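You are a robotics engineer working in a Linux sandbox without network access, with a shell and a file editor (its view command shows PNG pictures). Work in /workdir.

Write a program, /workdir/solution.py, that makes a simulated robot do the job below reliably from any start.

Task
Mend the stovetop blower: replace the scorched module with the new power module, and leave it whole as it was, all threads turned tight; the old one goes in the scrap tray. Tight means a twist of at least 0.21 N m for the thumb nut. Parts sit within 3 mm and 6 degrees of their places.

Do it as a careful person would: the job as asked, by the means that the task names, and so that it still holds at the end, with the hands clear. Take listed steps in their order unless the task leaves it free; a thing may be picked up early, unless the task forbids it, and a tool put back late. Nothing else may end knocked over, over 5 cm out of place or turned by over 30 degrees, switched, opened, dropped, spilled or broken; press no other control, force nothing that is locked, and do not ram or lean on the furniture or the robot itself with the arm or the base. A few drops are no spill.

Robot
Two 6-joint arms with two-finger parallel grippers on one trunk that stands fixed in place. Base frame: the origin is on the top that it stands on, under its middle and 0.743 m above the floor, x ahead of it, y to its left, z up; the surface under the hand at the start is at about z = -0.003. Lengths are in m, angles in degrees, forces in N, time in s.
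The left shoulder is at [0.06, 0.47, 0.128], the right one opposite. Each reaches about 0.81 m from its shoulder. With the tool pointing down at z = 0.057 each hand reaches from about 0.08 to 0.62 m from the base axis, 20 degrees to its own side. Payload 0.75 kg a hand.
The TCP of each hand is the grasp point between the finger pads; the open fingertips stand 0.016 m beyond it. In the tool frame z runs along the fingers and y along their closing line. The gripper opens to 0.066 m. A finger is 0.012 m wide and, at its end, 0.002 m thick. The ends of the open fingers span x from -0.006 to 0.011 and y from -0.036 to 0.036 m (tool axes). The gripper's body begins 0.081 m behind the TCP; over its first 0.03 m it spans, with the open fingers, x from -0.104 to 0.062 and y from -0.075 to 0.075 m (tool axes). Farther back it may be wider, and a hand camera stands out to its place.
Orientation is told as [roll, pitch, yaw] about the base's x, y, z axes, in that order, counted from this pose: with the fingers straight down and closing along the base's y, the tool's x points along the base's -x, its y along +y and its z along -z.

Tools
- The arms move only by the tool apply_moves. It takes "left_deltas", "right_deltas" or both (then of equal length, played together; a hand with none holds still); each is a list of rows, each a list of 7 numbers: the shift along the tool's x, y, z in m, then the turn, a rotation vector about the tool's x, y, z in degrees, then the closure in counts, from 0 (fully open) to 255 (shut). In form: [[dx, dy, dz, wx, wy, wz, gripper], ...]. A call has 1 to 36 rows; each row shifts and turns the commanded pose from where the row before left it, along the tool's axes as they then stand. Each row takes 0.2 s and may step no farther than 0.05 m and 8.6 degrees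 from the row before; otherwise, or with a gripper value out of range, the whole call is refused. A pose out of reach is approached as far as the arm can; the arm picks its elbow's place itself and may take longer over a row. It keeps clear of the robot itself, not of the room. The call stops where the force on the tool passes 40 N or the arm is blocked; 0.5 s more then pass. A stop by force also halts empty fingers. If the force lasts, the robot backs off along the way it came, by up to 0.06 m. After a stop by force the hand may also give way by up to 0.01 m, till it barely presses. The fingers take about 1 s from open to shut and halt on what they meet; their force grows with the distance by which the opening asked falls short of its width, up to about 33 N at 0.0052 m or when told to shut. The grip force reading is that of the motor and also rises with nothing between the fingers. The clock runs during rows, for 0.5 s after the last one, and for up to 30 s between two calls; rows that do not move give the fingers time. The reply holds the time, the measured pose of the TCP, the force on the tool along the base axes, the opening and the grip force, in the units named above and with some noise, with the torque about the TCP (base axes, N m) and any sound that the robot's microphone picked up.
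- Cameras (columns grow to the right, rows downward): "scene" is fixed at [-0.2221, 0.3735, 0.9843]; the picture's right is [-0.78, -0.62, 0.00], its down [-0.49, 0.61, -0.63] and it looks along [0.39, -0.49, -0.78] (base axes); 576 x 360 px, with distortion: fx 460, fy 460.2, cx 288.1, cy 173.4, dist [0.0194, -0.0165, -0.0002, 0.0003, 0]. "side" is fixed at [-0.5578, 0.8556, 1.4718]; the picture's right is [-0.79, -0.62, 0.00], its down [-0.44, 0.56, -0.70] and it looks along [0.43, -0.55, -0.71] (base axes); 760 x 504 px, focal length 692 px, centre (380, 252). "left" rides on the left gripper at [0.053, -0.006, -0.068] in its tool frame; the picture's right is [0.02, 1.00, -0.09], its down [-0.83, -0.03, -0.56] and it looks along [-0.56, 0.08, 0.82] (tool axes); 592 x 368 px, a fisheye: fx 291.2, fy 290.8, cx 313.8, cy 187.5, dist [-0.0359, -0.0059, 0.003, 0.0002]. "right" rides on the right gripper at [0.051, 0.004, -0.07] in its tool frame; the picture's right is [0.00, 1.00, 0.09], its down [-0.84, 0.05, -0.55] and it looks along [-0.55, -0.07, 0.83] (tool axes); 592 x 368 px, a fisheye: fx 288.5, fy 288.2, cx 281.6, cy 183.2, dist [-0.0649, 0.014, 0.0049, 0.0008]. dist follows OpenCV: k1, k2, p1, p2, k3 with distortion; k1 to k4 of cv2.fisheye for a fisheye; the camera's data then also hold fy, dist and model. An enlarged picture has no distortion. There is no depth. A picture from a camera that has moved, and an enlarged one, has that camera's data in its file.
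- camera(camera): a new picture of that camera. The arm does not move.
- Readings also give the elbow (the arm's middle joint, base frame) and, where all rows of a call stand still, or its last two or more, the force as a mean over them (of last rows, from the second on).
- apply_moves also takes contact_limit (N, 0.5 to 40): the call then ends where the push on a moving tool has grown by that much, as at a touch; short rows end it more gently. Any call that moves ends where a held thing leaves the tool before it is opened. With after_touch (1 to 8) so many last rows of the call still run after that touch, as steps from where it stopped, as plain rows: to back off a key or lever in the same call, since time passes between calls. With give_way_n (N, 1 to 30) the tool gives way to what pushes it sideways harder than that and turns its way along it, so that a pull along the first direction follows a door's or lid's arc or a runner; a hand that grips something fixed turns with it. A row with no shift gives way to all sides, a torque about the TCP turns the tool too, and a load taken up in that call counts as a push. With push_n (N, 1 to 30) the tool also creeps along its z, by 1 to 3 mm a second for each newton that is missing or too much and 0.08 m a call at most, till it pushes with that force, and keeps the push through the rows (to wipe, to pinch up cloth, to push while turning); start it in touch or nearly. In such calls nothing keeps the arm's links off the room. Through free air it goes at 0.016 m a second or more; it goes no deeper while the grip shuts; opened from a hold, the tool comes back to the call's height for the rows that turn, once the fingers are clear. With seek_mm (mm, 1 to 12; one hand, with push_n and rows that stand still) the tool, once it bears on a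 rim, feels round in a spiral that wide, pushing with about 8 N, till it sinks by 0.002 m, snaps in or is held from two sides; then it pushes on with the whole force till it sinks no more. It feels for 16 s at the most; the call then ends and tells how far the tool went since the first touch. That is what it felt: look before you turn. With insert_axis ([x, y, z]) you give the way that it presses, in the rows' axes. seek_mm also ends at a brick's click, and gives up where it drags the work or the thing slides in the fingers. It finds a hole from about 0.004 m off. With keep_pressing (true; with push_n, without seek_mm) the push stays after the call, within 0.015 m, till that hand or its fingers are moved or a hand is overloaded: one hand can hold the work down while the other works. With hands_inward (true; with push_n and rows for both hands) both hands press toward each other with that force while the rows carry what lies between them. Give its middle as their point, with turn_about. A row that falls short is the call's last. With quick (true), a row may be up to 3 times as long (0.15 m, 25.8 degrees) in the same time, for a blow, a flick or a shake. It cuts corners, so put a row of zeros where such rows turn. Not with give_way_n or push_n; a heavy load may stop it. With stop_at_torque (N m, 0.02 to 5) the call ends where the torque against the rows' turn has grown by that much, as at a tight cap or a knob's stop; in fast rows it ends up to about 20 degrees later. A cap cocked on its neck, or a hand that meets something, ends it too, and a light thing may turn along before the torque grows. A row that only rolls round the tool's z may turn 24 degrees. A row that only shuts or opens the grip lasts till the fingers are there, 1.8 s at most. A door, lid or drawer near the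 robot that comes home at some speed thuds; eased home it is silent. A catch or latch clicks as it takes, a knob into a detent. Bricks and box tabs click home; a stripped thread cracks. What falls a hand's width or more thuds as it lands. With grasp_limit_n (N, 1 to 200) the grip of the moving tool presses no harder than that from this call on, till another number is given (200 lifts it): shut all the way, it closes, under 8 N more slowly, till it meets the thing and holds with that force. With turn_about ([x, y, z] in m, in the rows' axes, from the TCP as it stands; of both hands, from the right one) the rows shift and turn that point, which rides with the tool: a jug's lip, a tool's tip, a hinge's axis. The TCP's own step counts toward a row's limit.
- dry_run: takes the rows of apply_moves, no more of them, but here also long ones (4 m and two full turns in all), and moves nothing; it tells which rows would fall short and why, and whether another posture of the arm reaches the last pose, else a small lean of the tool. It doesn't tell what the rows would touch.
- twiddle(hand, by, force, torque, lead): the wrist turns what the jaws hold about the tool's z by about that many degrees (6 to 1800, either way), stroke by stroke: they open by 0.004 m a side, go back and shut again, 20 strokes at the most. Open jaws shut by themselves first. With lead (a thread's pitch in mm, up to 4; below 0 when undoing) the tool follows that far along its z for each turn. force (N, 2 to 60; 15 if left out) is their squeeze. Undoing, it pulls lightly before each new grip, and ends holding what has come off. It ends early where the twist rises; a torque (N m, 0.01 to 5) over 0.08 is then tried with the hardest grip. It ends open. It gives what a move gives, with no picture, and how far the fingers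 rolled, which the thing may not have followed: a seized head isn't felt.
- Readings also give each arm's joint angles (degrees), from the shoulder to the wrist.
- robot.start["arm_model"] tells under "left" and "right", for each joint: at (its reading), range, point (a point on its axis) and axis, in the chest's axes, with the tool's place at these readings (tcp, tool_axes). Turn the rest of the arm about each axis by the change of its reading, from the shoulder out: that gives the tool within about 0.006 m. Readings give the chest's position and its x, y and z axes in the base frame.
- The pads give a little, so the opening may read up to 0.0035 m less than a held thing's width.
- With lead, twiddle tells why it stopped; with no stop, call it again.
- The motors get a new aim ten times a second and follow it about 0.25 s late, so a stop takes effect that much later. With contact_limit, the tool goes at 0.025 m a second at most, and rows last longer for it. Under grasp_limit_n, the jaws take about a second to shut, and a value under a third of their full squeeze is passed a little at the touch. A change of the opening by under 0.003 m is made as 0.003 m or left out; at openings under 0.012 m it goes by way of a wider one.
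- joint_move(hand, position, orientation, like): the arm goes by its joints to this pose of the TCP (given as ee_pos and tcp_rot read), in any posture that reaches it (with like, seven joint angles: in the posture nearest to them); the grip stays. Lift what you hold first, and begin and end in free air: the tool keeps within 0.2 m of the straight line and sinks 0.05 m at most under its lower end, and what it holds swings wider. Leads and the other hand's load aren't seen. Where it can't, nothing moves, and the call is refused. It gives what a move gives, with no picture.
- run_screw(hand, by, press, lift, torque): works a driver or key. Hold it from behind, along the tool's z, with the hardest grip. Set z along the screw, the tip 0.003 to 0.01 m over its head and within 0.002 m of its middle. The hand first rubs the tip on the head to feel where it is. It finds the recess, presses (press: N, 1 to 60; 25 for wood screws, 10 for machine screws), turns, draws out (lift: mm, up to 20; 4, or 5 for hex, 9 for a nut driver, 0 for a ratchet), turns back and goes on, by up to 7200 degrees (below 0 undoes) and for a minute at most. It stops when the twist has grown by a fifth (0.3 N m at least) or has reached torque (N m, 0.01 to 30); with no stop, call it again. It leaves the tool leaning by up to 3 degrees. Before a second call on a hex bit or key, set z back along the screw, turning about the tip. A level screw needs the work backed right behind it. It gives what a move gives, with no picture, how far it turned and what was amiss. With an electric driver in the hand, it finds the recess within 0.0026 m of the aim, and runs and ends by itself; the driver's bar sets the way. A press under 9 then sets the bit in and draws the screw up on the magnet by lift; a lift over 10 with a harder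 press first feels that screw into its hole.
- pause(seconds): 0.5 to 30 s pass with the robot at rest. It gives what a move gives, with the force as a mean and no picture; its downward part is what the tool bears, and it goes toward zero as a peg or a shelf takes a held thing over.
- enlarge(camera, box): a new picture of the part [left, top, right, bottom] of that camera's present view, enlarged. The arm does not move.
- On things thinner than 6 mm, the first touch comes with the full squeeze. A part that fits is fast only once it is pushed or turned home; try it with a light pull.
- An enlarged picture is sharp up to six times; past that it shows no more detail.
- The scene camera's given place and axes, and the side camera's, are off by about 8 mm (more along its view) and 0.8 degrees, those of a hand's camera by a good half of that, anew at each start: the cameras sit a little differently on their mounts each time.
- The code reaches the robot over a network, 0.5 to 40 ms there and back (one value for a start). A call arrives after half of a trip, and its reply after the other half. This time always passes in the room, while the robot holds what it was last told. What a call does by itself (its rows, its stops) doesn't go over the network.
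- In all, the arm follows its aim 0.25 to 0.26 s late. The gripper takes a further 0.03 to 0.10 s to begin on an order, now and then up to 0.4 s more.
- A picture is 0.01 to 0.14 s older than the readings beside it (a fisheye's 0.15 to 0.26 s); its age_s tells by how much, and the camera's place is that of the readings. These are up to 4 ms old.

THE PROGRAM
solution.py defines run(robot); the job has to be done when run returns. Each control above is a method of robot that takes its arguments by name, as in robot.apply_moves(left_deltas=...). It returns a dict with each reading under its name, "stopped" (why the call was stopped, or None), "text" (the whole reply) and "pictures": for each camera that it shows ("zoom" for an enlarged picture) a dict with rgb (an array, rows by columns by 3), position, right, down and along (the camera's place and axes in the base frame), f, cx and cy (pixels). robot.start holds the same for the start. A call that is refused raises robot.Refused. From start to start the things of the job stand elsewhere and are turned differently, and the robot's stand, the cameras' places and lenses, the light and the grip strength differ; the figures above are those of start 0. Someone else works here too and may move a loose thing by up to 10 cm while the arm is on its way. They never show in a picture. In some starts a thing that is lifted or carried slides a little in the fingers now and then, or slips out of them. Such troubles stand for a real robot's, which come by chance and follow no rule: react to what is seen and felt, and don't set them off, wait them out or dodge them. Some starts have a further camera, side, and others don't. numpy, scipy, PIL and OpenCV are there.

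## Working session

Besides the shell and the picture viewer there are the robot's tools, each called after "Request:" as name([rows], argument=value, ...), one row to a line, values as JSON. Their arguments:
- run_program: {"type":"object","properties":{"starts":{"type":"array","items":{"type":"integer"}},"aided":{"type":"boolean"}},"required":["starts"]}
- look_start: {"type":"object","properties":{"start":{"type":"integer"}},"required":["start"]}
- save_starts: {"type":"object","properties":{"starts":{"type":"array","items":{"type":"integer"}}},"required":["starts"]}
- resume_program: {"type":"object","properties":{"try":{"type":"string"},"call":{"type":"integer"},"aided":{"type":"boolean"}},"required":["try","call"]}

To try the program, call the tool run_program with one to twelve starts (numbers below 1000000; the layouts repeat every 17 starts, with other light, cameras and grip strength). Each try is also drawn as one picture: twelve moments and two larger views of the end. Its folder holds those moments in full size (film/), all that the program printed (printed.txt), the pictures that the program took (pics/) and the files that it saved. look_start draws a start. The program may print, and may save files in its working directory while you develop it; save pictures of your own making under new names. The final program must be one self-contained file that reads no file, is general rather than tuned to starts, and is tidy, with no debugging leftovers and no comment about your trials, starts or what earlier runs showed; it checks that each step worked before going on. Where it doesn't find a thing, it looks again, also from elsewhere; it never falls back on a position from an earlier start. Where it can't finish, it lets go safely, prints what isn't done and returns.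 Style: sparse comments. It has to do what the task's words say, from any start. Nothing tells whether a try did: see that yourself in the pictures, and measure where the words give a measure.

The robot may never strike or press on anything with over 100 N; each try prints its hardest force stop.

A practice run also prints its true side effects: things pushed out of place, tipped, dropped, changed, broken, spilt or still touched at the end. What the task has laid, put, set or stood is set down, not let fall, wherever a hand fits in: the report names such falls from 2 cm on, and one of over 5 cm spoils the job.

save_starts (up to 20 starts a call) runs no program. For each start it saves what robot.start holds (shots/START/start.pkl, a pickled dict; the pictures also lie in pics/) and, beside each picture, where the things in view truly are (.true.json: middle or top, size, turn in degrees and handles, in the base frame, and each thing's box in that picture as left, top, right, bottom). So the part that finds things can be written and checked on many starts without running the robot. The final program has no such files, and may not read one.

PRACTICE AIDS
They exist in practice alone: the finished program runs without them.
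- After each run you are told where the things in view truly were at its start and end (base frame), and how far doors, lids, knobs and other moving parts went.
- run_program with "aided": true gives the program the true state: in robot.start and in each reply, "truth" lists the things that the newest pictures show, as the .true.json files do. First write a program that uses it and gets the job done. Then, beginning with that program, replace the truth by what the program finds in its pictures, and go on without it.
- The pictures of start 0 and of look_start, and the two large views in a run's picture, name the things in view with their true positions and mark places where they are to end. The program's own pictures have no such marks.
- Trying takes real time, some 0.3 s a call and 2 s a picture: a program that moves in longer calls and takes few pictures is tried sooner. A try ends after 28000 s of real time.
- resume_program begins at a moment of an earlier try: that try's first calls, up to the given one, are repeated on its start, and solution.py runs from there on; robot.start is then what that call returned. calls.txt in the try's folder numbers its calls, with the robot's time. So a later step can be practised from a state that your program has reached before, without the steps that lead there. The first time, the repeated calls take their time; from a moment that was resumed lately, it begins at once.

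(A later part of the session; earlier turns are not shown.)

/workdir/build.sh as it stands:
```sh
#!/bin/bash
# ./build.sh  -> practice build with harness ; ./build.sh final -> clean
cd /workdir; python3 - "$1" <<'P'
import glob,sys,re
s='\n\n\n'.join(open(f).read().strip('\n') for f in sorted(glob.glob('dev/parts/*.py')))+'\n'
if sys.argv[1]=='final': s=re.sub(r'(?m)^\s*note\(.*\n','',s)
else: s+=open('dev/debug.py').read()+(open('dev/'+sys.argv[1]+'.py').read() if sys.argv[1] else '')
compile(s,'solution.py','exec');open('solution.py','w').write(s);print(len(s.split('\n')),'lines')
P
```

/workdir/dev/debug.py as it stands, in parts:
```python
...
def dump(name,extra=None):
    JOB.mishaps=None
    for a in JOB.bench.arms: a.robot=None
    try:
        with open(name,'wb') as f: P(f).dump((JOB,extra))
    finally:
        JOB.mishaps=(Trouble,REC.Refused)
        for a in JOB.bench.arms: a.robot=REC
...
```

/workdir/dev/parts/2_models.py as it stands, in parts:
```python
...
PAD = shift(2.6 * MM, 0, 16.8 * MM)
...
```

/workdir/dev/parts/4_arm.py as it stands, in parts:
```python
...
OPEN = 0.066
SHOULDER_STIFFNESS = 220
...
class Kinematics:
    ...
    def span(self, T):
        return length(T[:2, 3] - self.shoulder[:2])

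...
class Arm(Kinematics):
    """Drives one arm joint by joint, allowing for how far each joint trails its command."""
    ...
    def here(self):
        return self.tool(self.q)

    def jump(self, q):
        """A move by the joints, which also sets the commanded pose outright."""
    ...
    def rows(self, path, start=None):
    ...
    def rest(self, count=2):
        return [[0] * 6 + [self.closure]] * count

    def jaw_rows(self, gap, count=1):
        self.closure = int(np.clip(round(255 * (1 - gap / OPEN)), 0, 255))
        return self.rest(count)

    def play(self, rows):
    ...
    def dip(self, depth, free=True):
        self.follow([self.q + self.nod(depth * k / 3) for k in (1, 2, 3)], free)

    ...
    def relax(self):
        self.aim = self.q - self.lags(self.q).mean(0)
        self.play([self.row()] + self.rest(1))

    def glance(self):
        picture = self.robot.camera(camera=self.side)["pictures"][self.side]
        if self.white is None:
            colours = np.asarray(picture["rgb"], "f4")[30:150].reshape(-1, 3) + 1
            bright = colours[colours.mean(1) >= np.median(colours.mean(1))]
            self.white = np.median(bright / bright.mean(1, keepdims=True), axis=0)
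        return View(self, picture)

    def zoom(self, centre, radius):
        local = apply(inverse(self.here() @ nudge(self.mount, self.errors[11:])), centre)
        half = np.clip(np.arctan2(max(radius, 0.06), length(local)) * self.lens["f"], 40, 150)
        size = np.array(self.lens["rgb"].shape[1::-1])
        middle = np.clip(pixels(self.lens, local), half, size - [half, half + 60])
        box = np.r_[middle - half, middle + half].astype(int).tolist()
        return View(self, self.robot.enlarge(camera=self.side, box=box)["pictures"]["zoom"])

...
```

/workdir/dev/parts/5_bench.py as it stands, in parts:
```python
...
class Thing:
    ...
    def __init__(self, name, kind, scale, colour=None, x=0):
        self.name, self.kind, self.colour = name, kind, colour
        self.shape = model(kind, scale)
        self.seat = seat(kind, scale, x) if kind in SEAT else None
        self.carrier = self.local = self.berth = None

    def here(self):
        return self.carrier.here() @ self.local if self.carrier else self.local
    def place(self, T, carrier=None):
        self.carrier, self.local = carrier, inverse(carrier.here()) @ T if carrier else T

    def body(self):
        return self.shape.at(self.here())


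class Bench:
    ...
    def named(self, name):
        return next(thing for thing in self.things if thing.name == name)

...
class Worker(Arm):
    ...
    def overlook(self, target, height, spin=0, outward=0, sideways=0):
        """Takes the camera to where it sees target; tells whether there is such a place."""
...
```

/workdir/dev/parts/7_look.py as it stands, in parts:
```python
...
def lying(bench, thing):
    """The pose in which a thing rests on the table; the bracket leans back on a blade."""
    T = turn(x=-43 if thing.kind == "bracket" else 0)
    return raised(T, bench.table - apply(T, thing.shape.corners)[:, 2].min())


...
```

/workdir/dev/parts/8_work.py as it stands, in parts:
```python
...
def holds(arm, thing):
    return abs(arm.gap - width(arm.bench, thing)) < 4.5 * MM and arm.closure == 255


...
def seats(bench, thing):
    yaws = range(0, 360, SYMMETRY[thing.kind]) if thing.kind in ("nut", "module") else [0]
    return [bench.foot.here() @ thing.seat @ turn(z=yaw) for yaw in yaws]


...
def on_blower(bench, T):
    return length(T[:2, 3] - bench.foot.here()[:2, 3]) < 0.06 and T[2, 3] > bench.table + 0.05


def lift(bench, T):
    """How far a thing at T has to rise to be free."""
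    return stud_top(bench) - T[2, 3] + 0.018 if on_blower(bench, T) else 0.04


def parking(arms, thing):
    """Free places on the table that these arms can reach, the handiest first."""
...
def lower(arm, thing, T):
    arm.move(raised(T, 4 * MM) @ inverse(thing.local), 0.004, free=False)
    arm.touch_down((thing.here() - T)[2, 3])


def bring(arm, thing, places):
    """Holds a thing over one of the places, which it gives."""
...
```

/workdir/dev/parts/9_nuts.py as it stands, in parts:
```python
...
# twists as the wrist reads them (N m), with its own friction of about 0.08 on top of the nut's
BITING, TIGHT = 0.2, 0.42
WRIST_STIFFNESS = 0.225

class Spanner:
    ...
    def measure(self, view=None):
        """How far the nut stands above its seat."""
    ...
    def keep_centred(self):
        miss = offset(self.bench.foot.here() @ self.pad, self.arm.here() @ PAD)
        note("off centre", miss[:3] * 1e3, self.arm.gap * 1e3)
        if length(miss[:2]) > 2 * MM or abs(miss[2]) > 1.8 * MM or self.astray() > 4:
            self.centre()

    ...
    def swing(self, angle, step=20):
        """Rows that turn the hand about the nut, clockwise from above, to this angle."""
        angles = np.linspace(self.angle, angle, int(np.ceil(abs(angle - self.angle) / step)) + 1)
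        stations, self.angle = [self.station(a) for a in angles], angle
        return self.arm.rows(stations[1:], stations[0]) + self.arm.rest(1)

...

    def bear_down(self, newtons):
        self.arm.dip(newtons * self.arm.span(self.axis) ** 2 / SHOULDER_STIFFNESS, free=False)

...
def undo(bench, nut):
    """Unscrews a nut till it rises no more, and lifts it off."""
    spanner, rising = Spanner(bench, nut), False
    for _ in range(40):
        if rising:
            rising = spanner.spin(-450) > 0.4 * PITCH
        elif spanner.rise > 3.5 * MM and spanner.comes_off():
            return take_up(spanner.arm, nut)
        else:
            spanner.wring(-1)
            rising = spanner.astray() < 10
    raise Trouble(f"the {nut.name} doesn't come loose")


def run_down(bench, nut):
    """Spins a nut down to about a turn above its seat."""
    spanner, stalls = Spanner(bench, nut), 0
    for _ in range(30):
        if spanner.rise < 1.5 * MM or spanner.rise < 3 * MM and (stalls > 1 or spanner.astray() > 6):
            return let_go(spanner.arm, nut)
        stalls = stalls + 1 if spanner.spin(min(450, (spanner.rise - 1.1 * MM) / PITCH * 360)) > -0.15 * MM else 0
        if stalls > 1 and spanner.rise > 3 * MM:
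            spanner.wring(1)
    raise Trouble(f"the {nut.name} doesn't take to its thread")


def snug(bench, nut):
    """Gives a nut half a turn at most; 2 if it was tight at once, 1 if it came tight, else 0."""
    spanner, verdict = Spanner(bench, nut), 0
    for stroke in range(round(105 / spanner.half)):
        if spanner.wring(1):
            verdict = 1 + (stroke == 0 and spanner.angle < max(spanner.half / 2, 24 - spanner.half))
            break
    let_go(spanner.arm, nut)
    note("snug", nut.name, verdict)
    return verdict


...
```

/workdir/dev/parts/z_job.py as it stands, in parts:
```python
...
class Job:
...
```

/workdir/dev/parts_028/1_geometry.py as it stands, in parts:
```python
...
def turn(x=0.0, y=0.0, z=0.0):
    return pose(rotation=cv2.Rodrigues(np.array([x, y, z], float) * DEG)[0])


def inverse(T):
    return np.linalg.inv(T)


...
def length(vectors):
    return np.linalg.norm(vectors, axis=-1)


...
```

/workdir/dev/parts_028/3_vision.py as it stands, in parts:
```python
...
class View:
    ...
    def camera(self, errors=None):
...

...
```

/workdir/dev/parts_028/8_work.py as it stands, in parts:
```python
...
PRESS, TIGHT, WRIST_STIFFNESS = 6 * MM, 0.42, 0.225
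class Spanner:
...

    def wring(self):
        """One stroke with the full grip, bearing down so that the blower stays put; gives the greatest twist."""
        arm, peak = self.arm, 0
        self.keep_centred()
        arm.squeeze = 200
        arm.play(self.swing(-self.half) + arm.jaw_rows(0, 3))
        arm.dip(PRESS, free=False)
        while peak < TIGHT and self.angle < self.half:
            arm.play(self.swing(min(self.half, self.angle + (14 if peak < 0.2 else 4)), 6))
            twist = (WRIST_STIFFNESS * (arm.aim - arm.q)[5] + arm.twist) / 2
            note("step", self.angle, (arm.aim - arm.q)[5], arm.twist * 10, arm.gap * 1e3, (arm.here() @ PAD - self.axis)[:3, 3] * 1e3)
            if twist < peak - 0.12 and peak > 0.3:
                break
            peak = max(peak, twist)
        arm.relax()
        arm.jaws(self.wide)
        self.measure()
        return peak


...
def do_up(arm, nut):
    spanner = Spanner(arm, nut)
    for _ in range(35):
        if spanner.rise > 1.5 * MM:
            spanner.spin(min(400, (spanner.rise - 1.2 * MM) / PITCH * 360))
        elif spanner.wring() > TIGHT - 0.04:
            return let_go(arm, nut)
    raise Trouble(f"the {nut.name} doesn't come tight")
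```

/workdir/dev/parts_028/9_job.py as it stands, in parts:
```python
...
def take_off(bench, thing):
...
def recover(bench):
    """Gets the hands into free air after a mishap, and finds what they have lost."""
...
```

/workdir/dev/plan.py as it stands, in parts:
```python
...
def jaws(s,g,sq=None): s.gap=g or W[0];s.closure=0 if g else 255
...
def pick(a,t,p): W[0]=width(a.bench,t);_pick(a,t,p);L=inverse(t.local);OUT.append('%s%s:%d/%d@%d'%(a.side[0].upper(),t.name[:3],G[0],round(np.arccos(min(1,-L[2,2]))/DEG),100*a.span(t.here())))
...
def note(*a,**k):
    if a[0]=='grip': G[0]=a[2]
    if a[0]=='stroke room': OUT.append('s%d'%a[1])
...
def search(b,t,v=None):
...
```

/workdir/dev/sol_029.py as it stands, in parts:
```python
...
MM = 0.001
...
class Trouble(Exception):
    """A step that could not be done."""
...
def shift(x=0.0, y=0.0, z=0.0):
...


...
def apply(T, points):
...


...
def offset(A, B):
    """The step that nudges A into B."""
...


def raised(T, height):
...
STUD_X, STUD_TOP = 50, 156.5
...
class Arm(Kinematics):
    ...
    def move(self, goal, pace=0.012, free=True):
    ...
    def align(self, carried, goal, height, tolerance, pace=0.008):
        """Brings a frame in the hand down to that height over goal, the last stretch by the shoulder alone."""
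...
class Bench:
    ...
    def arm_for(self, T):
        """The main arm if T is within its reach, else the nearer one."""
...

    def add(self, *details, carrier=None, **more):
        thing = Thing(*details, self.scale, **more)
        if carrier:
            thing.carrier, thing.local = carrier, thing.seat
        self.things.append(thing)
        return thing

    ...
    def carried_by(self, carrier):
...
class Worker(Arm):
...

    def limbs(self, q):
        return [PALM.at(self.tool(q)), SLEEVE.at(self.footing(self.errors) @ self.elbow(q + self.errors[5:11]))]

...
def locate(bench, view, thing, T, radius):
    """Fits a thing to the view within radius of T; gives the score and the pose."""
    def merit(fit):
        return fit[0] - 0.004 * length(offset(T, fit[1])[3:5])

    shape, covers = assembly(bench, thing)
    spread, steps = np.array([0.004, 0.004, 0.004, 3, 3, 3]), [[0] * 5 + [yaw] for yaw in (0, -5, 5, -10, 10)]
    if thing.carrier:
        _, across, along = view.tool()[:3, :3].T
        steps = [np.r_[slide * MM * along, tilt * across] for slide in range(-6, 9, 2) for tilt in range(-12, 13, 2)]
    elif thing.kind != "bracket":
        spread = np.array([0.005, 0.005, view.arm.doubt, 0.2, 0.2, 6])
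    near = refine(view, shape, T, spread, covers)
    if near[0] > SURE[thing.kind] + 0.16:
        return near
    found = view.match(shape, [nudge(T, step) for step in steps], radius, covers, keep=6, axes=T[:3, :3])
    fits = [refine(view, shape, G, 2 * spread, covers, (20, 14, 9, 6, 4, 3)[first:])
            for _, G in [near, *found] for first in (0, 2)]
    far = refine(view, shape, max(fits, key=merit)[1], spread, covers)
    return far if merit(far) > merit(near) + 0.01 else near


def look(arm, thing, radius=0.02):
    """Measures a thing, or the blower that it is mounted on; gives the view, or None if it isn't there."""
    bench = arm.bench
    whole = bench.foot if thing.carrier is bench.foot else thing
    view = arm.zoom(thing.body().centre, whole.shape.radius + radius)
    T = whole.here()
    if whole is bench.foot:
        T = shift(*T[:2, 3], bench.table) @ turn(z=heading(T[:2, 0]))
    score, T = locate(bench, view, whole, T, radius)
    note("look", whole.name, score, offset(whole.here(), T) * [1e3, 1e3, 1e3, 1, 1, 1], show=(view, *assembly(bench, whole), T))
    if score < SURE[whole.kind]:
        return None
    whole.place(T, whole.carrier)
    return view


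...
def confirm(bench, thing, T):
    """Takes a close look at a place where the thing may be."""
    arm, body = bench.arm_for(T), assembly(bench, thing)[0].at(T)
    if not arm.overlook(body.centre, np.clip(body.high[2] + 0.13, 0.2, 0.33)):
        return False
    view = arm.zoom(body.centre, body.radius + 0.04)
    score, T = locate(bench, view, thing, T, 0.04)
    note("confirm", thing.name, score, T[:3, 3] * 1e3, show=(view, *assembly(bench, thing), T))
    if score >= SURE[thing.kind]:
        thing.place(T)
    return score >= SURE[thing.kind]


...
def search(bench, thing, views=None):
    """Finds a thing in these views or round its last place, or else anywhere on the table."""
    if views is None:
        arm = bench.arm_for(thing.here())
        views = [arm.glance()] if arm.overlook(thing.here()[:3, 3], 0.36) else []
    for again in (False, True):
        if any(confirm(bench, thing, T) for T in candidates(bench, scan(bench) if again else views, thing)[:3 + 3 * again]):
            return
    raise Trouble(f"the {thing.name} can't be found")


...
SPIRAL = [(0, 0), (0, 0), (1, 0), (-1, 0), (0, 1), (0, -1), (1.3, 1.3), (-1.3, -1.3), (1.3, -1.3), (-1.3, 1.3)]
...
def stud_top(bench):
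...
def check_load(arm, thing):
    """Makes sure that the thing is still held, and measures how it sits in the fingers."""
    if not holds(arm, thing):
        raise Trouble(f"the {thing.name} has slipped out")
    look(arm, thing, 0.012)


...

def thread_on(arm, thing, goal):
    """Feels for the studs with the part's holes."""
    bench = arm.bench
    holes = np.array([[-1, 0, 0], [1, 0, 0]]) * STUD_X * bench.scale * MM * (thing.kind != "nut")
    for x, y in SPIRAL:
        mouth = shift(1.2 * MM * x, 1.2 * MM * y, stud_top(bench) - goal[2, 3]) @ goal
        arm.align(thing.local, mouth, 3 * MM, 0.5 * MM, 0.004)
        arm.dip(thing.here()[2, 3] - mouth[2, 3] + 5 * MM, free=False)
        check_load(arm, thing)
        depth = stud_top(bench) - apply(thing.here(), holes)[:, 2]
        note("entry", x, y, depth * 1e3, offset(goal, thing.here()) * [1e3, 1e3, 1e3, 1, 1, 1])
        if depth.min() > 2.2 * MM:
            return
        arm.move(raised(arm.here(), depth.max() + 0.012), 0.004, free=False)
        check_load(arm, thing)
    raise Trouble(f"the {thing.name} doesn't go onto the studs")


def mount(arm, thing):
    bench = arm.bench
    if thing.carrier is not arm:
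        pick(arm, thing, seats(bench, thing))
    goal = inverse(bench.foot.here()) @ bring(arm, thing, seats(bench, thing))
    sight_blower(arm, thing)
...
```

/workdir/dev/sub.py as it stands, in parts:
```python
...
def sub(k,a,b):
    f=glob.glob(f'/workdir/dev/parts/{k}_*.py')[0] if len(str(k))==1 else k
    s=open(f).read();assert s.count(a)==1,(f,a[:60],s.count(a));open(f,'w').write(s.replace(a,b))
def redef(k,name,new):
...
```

```bash
cd /workdir && for d in runs/02[6-9]_*; do echo -n "${d#runs/}: "; awk '$2=="====="{st=$3" "$4} $2=="confirm" && st !~ /survey/ {printf "[%s|%s %s %s] ", st, $3, $(NF-3),$1} $2=="AGAIN"{printf "{%s %s %s %s %s} ",$3,$4,$5,$(NF-1),$NF}' $d/log.txt | cut -c1-200; echo; done | awk 'NF>1'
```

```text
026_start54: [scrap scorched|scrap 0.49 273] 
026_start55: [scrap scorched|scrap 0.51 282] [put_on second|second 0.62 457] 
026_start62: [scrap scorched|scrap 0.55 256] [put_on power|power 0.78 282] 
026_start70: [scrap scorched|scrap 0.55 280] 
026_start76: [scrap scorched|scrap 0.56 304] 
026_start78: [scrap scorched|scrap 0.54 291] 
026_start80: [scrap scorched|scrap 0.51 267] 
027_start100: [scrap scorched|scrap 0.54 299] {the blower has has moved} [tighten first|blower 0.60 699] {the blower has has moved} [tighten first|blower 0.57 788] {the blower has has moved} [tighten first|blower 0
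027_start101: [scrap scorched|scrap 0.53 258] {stopped in row measured one} [put_on power|power 0.82 294] {the fingers missed copper plate} {the blower has has moved} [tighten first|blower 0.13 801] [tighten first|
027_start85: [scrap scorched|scrap 0.51 269] {stopped in row measured one} [put_on first|first 0.59 764] {stopped in row measured one} [tighten first|blower 0.55 858] 
027_start86: [scrap scorched|scrap 0.60 277] [put_on power|power 0.82 304] {stopped in row measured one} [put_on motor|motor 0.20 416] [put_on motor|motor 0.21 418] [put_on motor|motor 0.22 420] [put_on motor|moto
027_start87: [scrap scorched|scrap 0.50 284] 
027_start88: [scrap scorched|scrap 0.53 289] {the fingers missed scorched module} [scrap scorched|scrap 0.53 302] {a pose was of reach} {there is no the arm} {there is no the arm} 
027_start90: [scrap scorched|scrap 0.56 253] {stopped in row measured one} [put_on power|power 0.68 294] {stopped in row measured one} [put_on copper|copper 0.72 374] {the hand can't copper plate} {the hand can't 
027_start91: [scrap scorched|scrap 0.53 303] 
027_start92: [scrap scorched|scrap 0.52 270] [put_on second|second 0.62 471] 
027_start95: {there is no the arm} {there is no the arm} {there is no the arm} 
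027_start96: [scrap scorched|scrap 0.51 252] {stopped in row measured one} 
027_start97: [scrap scorched|scrap 0.54 253] 
028_start12: {the blower has has moved} [take_off second|blower 0.61 359] {the hand can't first nut} {the hand can't first nut} {the hand can't first nut} 
028_start4: {stopped in row measured one} [down first|blower 0.59 716] {stopped in row measured one} 
028_start8: {the blower has has moved} [down first|blower 0.56 997] 
028_start9: {stopped in row measured one} [down first|blower 0.19 697] [down first|blower 0.18 699] [down first|blower 0.19 701] {the hand doesn't to go} [down first|blower 0.19 721] [down first|blower 0.44 724] 
029_start102: [scrap scorched|scrap 0.49 287] 
029_start105: [scrap scorched|scrap 0.50 342] {stopped in row measured one} [put_on heat|blower 0.38 494] [put_on heat|blower 0.37 496] [put_on heat|blower 0.38 498] [put_on heat|blower 0.24 522] [put_on heat|blowe
029_start106: [scrap scorched|scrap 0.51 299] 
029_start109: [scrap scorched|scrap 0.50 345] 
029_start113: [scrap scorched|scrap 0.56 274] {stopped in row measured one} 
029_start115: [scrap scorched|scrap 0.53 318] 
029_start116: [scrap scorched|scrap 0.51 321] 
029_start117: [scrap scorched|scrap 0.52 329] {the heat sink the studs} 
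```

```bash
cd /workdir && cat > /tmp/e2.py <<'P'
import sys;sys.path.insert(0,'/workdir/dev')
from sub import *
redef(9,'bear_down','''
    def clamp(self, sense):
        """Takes the full grip for a stroke, and bears down so that the blower stays put."""
        self.keep_centred()
        self.arm.squeeze = 200
        self.arm.play(self.swing(-sense * self.half) + self.arm.jaw_rows(0, 3))
        self.arm.dip(PRESS * self.arm.span(self.axis) ** 2 / SHOULDER_STIFFNESS, free=False)

    def release(self):
        self.arm.relax()
        self.arm.jaws(self.wide)
        self.measure()

    def loosen(self):
        self.clamp(-1)
        self.arm.play(self.swing(-self.half, 6))
        self.release()
''')
redef(9,'wring','''
    def wring(self):
        """One firm stroke in steps that shorten as the twist grows; tells whether the nut is tight."""
        arm, nut, twists = self.arm, self.nut, [0]
        self.clamp(1)
        while self.angle < self.half and max(twists) < TIGHT and sum(twists[-3:]) < 3 * FIRM:
            arm.play(self.swing(min(self.half, self.angle + np.interp(nut.twist, (0.15, 0.3), (15, 5))), 6))
            twists.append((WRIST_STIFFNESS * (arm.aim - arm.q)[5] + arm.twist) / 2)
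            nut.twist = max(twists[-1], 0.9 * nut.twist)
            note("step", self.angle, (arm.aim - arm.q)[5], arm.twist * 10, arm.gap * 1e3, (arm.here() @ PAD - self.axis)[:3, 3] * 1e3)
        self.release()
        return max(twists) >= TIGHT or sum(twists[-3:]) >= 3 * FIRM
''')
sub(9,"BITING, TIGHT = 0.2, 0.42\nWRIST_STIFFNESS = 0.225","FIRM, TIGHT = 0.36, 0.42\nWRIST_STIFFNESS, PRESS = 0.225, 9")
sub(9,"spanner.wring(-1)","spanner.loosen()")
sub(9,"            spanner.wring(1)\n","            spanner.wring()\n")
sub(9,"if spanner.wring(1):","if spanner.wring():")
sub(5,"        self.carrier = self.local = self.berth = None\n","        self.carrier = self.local = self.berth = None\n        self.twist = 0\n")
P
python3 /tmp/e2.py; ./tw '029_start10[2569]' 1 | grep take_off | cut -c1-100;  ./tw '029_start115' | cut -c1-200 | tail -12; grep -h "look" runs/029*/log.txt runs/027*/log.txt | grep -v blower | awk '{gsub(/[\[\]]/," "); n=NF; a=$(n-5)^2+$(n-4)^2+$(n-3)^2; b=$(n-2)^2+$(n-1)^2; if (b>9) print}' | cut -c1-90 | head -50
```

```text
75 take_off first: <-0.6> -32 -13 -7 -4 <0.0> <0.7> <1.1> <1.8> <2.4> <3.1> <3.3> <4.3> <4.8> <5.2> 
164 take_off second: <0.7> -4 -8 -10 -5 -6 -7 <0.9> <2.0> <3.1> <4.3> <4.9> <5.2> PULL True 3.60 0.4
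77 take_off first: <0.1> -7 -9 -6 -8 <0.1> <0.8> <0.9> <1.1> <1.7> <2.4> <2.5> <2.9> <3.3> <3.6> <4.
173 take_off second: <-0.8> 9 -29 -23 <-0.7> <-0.1> <0.3> <0.8> <1.1> <1.4> <1.8> <2.5> <2.7> <3.0> 
73 take_off first: <1.4> -7 -8 -8 -10 <1.7> <2.5> <3.1> <3.6> <3.8> <5.0> <5.4> <6.1> <6.9> <7.2> <7
172 take_off second: <1.4> -11 -10 -7 -7 -8 -10 <1.7> <3.1> <3.9> <5.4> <6.3> <6.7> <6.8> PULL True 
72 take_off first: <0.6> -3 -3 -1 -9 <0.8> <1.4> <1.8> <1.9> <2.4> <2.5> <2.8> <3.6> <4.1> <4.3> <4.
159 take_off second: <-0.5> 3 -32 -23 <-0.8> <-0.4> <0.0> <0.2> <0.6> <1.2> <1.4> <1.7> <1.9> <2.6> 
## 115
587 run_down second: <6.1> <5.1> <4.6> <4.7> <4.1> <3.4> <2.9> <2.5> <2.4> <1.9> <1.8> <1.3> 
710 run_down first: <4.7> <4.4> <3.9> <3.6> <2.6> <2.4> <2.0> <1.2> <1.1> 
754 tighten 1759: <0.6> 6 5 3 6 <1.0> 12 4 6 2 <1.0> 12 7 4 7 <0.9> 8 3 4 5 <0.7> =f0
   <1.9> 7 3 6 <1.4> 2 3 2 <1.3> 4 7 7 <1.1> 2 3 6 <1.1> 8 6 4 <1.2> 3 4 8 <0.7> 6 5 8 <0.7> =s0
   <-0.2> 5 0 4 7 <0.4> 9 9 6 3 <0.5> 8 4 3 6 <-0.1> 6 3 6 7 <0.1> =f0
   <1.1> 6 6 7 <0.7> 9 5 8 <0.9> 7 8 12 <0.6> 9 4 9 <0.4> 8 3 7 <0.4> 4 3 4 <0.2> 5 9 9 <0.1> =s0
   <-0.2> 11 4 4 7 <-0.2> 10 5 9 5 <0.0> 9 8 4 11 <-0.5> 3 8 10 14 <-0.1> =f0
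   <0.2> 7 10 9 <0.2> 12 10 10 <-0.0> -1 12 12 <0.0> 20 16 21 <-0.3> 6 23 22 26 <-0.2> 25 28 30 22 17 <-0.3> 31 43 <-0.3> =s1
   <-0.7> 40 53 <-0.2> =f2
   <-0.0> 32 41 47 <-0.2> =s2
   
302 look scorched module 0.65  -0.1 1.8 -2.3 -0.7 4.6 0.5 
409 look copper plate 0.70  0.3 -0.4 0.4 -0.4 -3.0 0.4 
377 look scorched module 0.71  0.9 0.2 -1.3 -0.4 -4.5 -0.3 
397 look power module 0.66  0.1 -0.4 0.2 -3.2 0.8 0.2 
530 look heat sink 0.36  -4.3 -8.4 5.3 -2.8 1.4 0.5 
534 look heat sink 0.34  -4.2 -8.3 5.7 -3.2 1.7 0.1 
545 look heat sink 0.35  -4.0 -8.4 5.4 -3.0 1.7 0.1 
309 look scorched module 0.68  0.1 -0.8 -1.1 -3.7 1.5 -0.5 
332 look power module 0.74  -0.5 1.4 -1.4 16.1 -0.4 0.1 
283 look scorched module 0.73  0.0 0.6 -0.5 3.5 -0.3 0.6 
448 look motor bracket 0.59  -0.2 -1.4 -1.1 -3.0 2.0 0.1 
353 look scorched module 0.74  0.8 -0.2 -0.8 0.8 -3.3 0.5 
555 look second nut 0.60  1.3 -0.7 -3.1 -2.2 -6.1 -0.1 
336 look scorched module 0.75  -0.5 1.2 -1.4 3.9 1.6 -0.2 
339 look scorched module 0.76  0.8 -4.4 -4.6 -11.5 -6.8 0.1 
342 look scorched module 0.63  2.5 -0.3 7.4 -0.7 -9.1 -0.4 
308 look scorched module 0.71  -1.7 0.2 -1.0 3.1 2.9 0.5 
270 look scorched module 0.74  -0.7 0.0 -0.9 -3.3 2.7 -0.3 
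725 look first nut 0.72  -0.3 0.6 0.6 -2.2 -4.4 -0.1 
305 look scorched module 0.72  -0.7 0.7 -1.6 4.7 1.4 0.3 
286 look scorched module 0.69  -0.4 -1.0 -0.8 -3.2 1.2 -0.7 
288 look scorched module 0.76  -0.2 0.1 0.8 1.6 2.6 1.1 
316 look power module 0.78  0.4 -0.7 -3.7 -3.3 -1.7 -0.3 
876 look first nut 0.72  -1.6 0.4 3.5 6.0 12.3 1.2 
261 look scorched module 0.71  0.0 2.0 -1.4 4.8 -1.7 0.2 
265 look scorched module 0.71  -0.7 -0.7 -1.3 -3.7 1.6 0.5 
```

```bash
cd /workdir && cat > /tmp/e3.py <<'P'
import sys;sys.path.insert(0,'/workdir/dev')
from sub import *
sub(7,'''        steps = [np.r_[slide * MM * along, tilt * across] for slide in range(-6, 9, 2) for tilt in range(-12, 13, 2)]
    elif thing.kind != "bracket":
        spread = np.array([0.005, 0.005, view.arm.doubt, 0.2, 0.2, 6])
''','''        shares = np.arange(-0.7 * radius, 0.71 * radius, 0.0021)
        steps = [np.r_[slide * along, 1.4 * tilt / MM * across] for slide in shares for tilt in shares]
    elif view.arm.blinkered():
        spread = np.array([0.003, 0.003, 0.00005, 0.01, 0.01, 3])
    elif thing.kind != "bracket":
        spread = np.array([0.005, 0.005, view.arm.doubt, 0.2, 0.2, 6])
''')
sub(7,"    if whole is bench.foot:\n","    if whole is bench.foot and not arm.blinkered():\n")
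sub(5,'''    def limbs(self, q):''','''    def blinkered(self):
        """Whether a big part in the hand takes up much of the camera's view."""
        return any(thing.shape.radius > 0.04 for thing in self.bench.carried_by(self))

    def limbs(self, q):''')
sub(5,'''    def add(self, *details''','''    def lookout(self, T):
        arm = self.arm_for(T)
        return arm.partner if arm.blinkered() else arm

    def add(self, *details''')
sub(7,"arm, body = bench.arm_for(T),","arm, body = bench.lookout(T),")
sub(7,"        arm = bench.arm_for(thing.here())\n","        arm = bench.lookout(thing.here())\n")
sub(8,'''    look(arm, thing, 0.012)
''','''    if not look(arm, thing, 0.012):
        look(arm, thing, 0.03)
''')
redef(8,'thread_on','''
def thread_on(arm, thing, goal):
    """Feels for the studs with the part's holes."""
    def depths():
        return stud_top(bench) - apply(thing.here(), holes)[:, 2]

    def sinks(depth):
        arm.dip(depth + 2.8 * MM - depths().mean(), free=False)
        check_load(arm, thing)
        note("entry", x, y, depths() * 1e3, offset(goal, thing.here()) * [1e3, 1e3, 1e3, 1, 1, 1])
        return depths().min() > depth

    bench, long = arm.bench, thing.kind != "nut"
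    holes = np.array([[-1, 0, 0], [1, 0, 0]]) * STUD_X * bench.scale * MM * long
    for x, y in SPIRAL:
        mouth = shift(1.2 * MM * x, 1.2 * MM * y, stud_top(bench) - goal[2, 3]) @ goal
        arm.align(thing.local, mouth, 3 * MM, 0.5 * MM, 0.004)
        if sinks(2.2 * MM) and (not long or sinks(9 * MM)):
            return
        arm.move(raised(arm.here(), depths().max() + 0.012), 0.004, free=False)
        check_load(arm, thing)
    raise Trouble(f"the {thing.name} doesn't go onto the studs")
''')
P
python3 /tmp/e3.py
./sh_ 2 0.7 027_start86:416,418; ls runs/027_start86/film | head -20
```

```text
2
00_0s.png
01_40s.png
02_84s.png
03_127s.png
04_197s.png
05_280s.png
06_353s.png
07_493s.png
08_690s.png
09_854s.png
10_1002s.png
11_1147s.png
```

View /workdir/runs/027_start86/film.png

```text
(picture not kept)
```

```bash
cd /workdir && for f in $(grep -l "left the tool\|left the" runs/02[5-9]*/log.txt); do d=$(dirname $f); grep "!!" $f | grep "left the" | while read l; do n=${l%% *}; echo "## $d $(echo $l | cut -c1-60)"; awk -v n=$n '$1+0>=n-7 && $1+0<=n && $2!="moved" && $2!="!!" && $2!="grip"' $f | cut -c1-70 | tail -4; awk -v n=$n '$1+0>=n-4 && $1+0<=n' $d/calls.txt | cut -c1-50 | tr '\n' ';'; echo; done; done 2>/dev/null | head -70
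```

```text
## runs/026_start55 569 !! stopped in row 4 (right hand): the held thing left th
565 step -28 0.71 2.00 25.20 [0.0 -0.4 -1.0]
566 step -15 1.77 4.30 17.10 [0.7 -1.4 -0.6]
567 step -11 -0.19 -1.10 12.90 [1.4 -1.7 -0.8]
568 step 2 0.45 0.70 9.00 [1.5 -1.9 -0.7]
565 1282.8 s apply_moves;566 1284.1 s apply_moves;567 1285.0 s apply_moves;568 1286.4 s apply_moves;569 1287.9 s apply_moves;
## runs/026_start80 554 !! stopped in row 4 (right hand): the held thing left th
550 step 33 0.92 1.30 21.50 [0.0 0.9 -0.2]
551 step -27 0.28 1.50 22.60 [0.7 1.6 -0.1]
552 step -14 0.38 1.30 22.60 [0.4 1.3 -0.1]
553 step -1 0.68 1.20 22.60 [0.2 1.0 -0.4]
550 1283.2 s apply_moves;551 1286.6 s apply_moves;552 1288.0 s apply_moves;553 1289.3 s apply_moves;554 1291.2 s apply_moves;
## runs/027_start101 287 !! stopped in row 9 (left hand): the held thing left the
281 look power module 0.86 [0.1 0.2 -0.1 0.0 -0.0 -0.1]
286 closed power module -1.00 [-0.6 0.2 -0.6 -0.1 -0.0 -0.0]
283 741.3 s apply_moves;284 742.8 s apply_moves;285 744.3 s apply_moves;286 746.0 s apply_moves;287 749.0 s apply_moves;
## runs/027_start85 757 !! stopped in row 7 (left hand): the held thing left the
756 closed first nut 0.13 [-0.0 0.1 -0.5 -0.1 0.2 -0.1]
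753 1617.3 s apply_moves;754 1618.8 s apply_moves;755 1620.3 s apply_moves;756 1622.4 s apply_moves;757 1625.2 s apply_moves;
## runs/027_start85 848 !! stopped in row 32 (left hand): the held thing left th
842 look blower 0.55 [3.1 -0.5 -0.2 -0.1 0.1 -4.8]
842 misfit first nut 0.73 [-0.1 -0.1 5.0 -0.1 0.1 -0.0]
842 off centre [-4.2 -3.2 0.1] 34.80
844 1863.6 s apply_moves;845 1865.1 s apply_moves;846 1866.0 s apply_moves;847 1877.7 s apply_moves;848 1887.8 s apply_moves;
## runs/027_start86 410 !! stopped in row 28 (right hand): the held thing left t
407 closed motor bracket -1.16 [0.2 -0.4 -0.1 0.2 0.5 -0.1]
409 look motor bracket 0.63 [0.0 0.1 -15.3 0.2 -0.1 -0.6]
406 1015.7 s apply_moves;407 1017.2 s apply_moves;408 1020.1 s apply_moves;409 1020.2 s enlarge;410 1028.7 s apply_moves;
## runs/027_start90 287 !! stopped in row 31 (right hand): the held thing left t
284 closed power module -0.89 [0.4 -0.9 -1.5 -0.1 0.2 0.1]
286 look power module 0.63 [0.7 -0.7 -0.4 0.5 -0.1 0.1]
283 772.2 s apply_moves;284 773.9 s apply_moves;285 776.8 s apply_moves;286 776.9 s enlarge;287 784.9 s apply_moves;
## runs/027_start90 367 !! stopped in row 4 (left hand): the held thing left the
366 look copper plate 0.81 [0.2 0.2 -2.3 1.1 0.0 0.2]
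366 entry 0 0 [6.9 9.0] [0.7 0.4 60.9 1.8 0.6 0.0]
363 933.6 s apply_moves;364 935.8 s apply_moves;365 937.3 s apply_moves;366 937.3 s enlarge;367 939.1 s apply_moves;
## runs/028_start4 706 !! stopped in row 27 (right hand): the held thing left t
702 1425.1 s apply_moves;703 1426.6 s apply_moves;704 1428.2 s apply_moves;705 1429.1 s apply_moves;706 1438.3 s apply_moves;
## runs/028_start4 800 !! stopped in row 21 (right hand): the held thing left t
793 look blower 0.62 [0.8 -0.1 0.3 0.0 0.0 -1.3]
793 misfit second nut 0.69 [0.1 -0.1 2.3 -0.0 -0.3 -0.0]
793 D -170.00 -157.00 149.00
793 off centre [0.3 -2.4 1.0] 35.80
796 1730.8 s apply_moves;797 1732.3 s apply_moves;798 1733.9 s apply_moves;799 1734.8 s apply_moves;800 1741.7 s apply_moves;
## runs/028_start9 686 !! stopped in row 3 (right hand): the held thing left th
684 look blower 0.54 [0.0 -0.4 -0.9 -0.0 0.0 0.4]
684 misfit first nut 0.64 [-0.2 -0.3 3.8 0.1 -0.3 -0.0]
684 D 29.00 -96.00 153.00
684 off centre [0.1 0.1 -0.4] 34.70
682 1420.2 s apply_moves;683 1424.5 s apply_moves;684 1424.5 s enlarge;685 1437.0 s apply_moves;686 1438.3 s apply_moves;
## runs/028_start9 811 !! stopped in row 2 (right hand): the held thing left th
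809 look blower 0.54 [-0.4 0.0 -0.2 0.0 0.0 0.1]
809 misfit first nut 0.65 [0.2 0.0 2.5 -0.6 0.1 -0.0]
809 D 10.00 -114.00 153.00
809 off centre [1.6 -0.3 0.2] 35.40
807 1823.0 s apply_moves;808 1827.3 s apply_moves;809 1827.3 s enlarge;810 1839.9 s apply_moves;811 1841.5 s apply_moves;
```

```bash
cd /workdir && cat > dev/inject.py <<'P'


import random
RNG=random.Random(os.getcwd());FUSE=[None]
_play=Arm.play
def play(s,rows):
    if FUSE[0] is None or not s.bench.carried_by(s) or s.closure!=255: return _play(s,rows)
    k=FUSE[0]
    if k>=len(rows): FUSE[0]-=len(rows);return _play(s,rows)
    FUSE[0]=None;c=int(255*(1-(s.gap+.006)/OPEN));note('INJECT',s.bench.carried_by(s)[0].name)
    try: _play(s,rows[:k]+[r[:6]+[c] for r in rows[k:k+2]]+[[0]*6+[c]]*2+[[0]*6+[255]]*2)
    except Trouble: pass
    s.jump(s.q);raise Trouble('injected drop')
TN={'nut':'thumb nut'}
def truth(thing):
    b=JOB.bench;T=[]
    for cam in ('scene','left','right'):
        T+=[t for t in REC.camera(camera=cam).get('truth') or [] if t['name']==TN.get(thing.kind,thing.name)]
    if thing.kind=='nut':
        o=[t for t in b.things if t.kind=='nut' and t is not thing][0];T=[t for t in T if length(np.array(t['centre'])-o.body().centre)>.03]
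    if not T: note('TRUTH',thing.name,'unseen');return None
    t=T[0];note('TRUTH',thing.name,'tilt',t['tilt'],'z',round(1e3*(t['foot_top_z'][0]-b.table)),'at',np.array(t['centre'][:2])*1e3,'rel',apply(inverse(b.foot.here()),t['centre'])[:2]*1e3);return t
P
cat dev/inject.py > dev/x2.py; cat >> dev/x2.py <<'P'
_take=take_up
def take_up(a,t):
    if ARMED[0]: FUSE[0]=RNG.randrange(4,70);ARMED[0]=0
    _take(a,t)
ARMED=[0]
def drops(bench,thing):
    for k in range(4):
        ARMED[0]=1
        try:
            if on_blower(bench,thing.here()) and thing.kind!='module': take_off(bench,thing)
            else:
                a=bench.arm_for(thing.here());pl=parking([a],thing) if on_blower(bench,thing.here()) else seats(bench,thing)
                pick(a,thing,pl);bring(a,thing,pl)
                if not on_blower(bench,pl[0]): lower(a,thing,pl[0])
                FUSE[0]=0;a.play(a.rest(3))
            FUSE[0]=None;continue
        except Trouble as e:
            note('AGAIN',e);FUSE[0]=None
            if 'inject' not in str(e) and 'left the' not in str(e): recover(bench);return
        a=thing.carrier;H=thing.here();note('DROP',thing.name,H[:3,3]*1e3,'rel',apply(inverse(bench.foot.here()),H[:3,3])*1e3)
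        if holds(a,thing): a.jaws(a.gap+.01)
        a.load=0;thing.place(shift(*H[:2,3])@lying(bench,thing));a.jaws(min(OPEN,a.gap+.007))
        if a.here()[2,3]<.2: a.move(raised(a.here(),max(.01,lift(bench,a.here()))),.006,free=False)
        v=a.glance() if a.overlook(thing.here()[:3,3],.36) else None
        t=truth(thing)
        if t is None: return
        c=np.array(t['centre']);V=[v]
        for spin in (0,70):
            if a.overlook(c,np.clip(t['foot_top_z'][1]+.13,.2,.33),spin): V.append(a.zoom(c,thing.shape.radius+.04))
        dump(f'dbg/{REC.n:04d}_fall.pkl',(V,thing.name,t))
        if t['foot_top_z'][0]>.06:
            if length(c[:2]-(bench.foot.here()@thing.seat)[:2,3])>.035 or t['tilt']>5: return
            thing.carrier,thing.local=bench.foot,raised(thing.seat,.006*(thing.kind=='nut'));continue
        thing.place(shift(*c[:2])@turn(z=t['yaw'])@lying(bench,thing))
        if abs(t['tilt']-43*(thing.kind=='bracket'))>8 and not(t['tilt']>172 and thing.kind in('copper','module')): return
        search(bench,thing)
def safe(bench,thing):
    try: drops(bench,thing)
    except Trouble as e:
        note('GAVE UP',e);FUSE[0]=None
        with contextlib.suppress(Trouble): recover(bench)
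_sv=Job.survey
def survey(self,bench,_):
    _sv(self,bench,_);self.steps=[(safe,bench.named(n)) for n in('first nut','second nut','motor bracket','heat sink','copper plate','scorched module','power module')]
Job.survey=survey
P
./build.sh x2
```

```text
1784 lines
```

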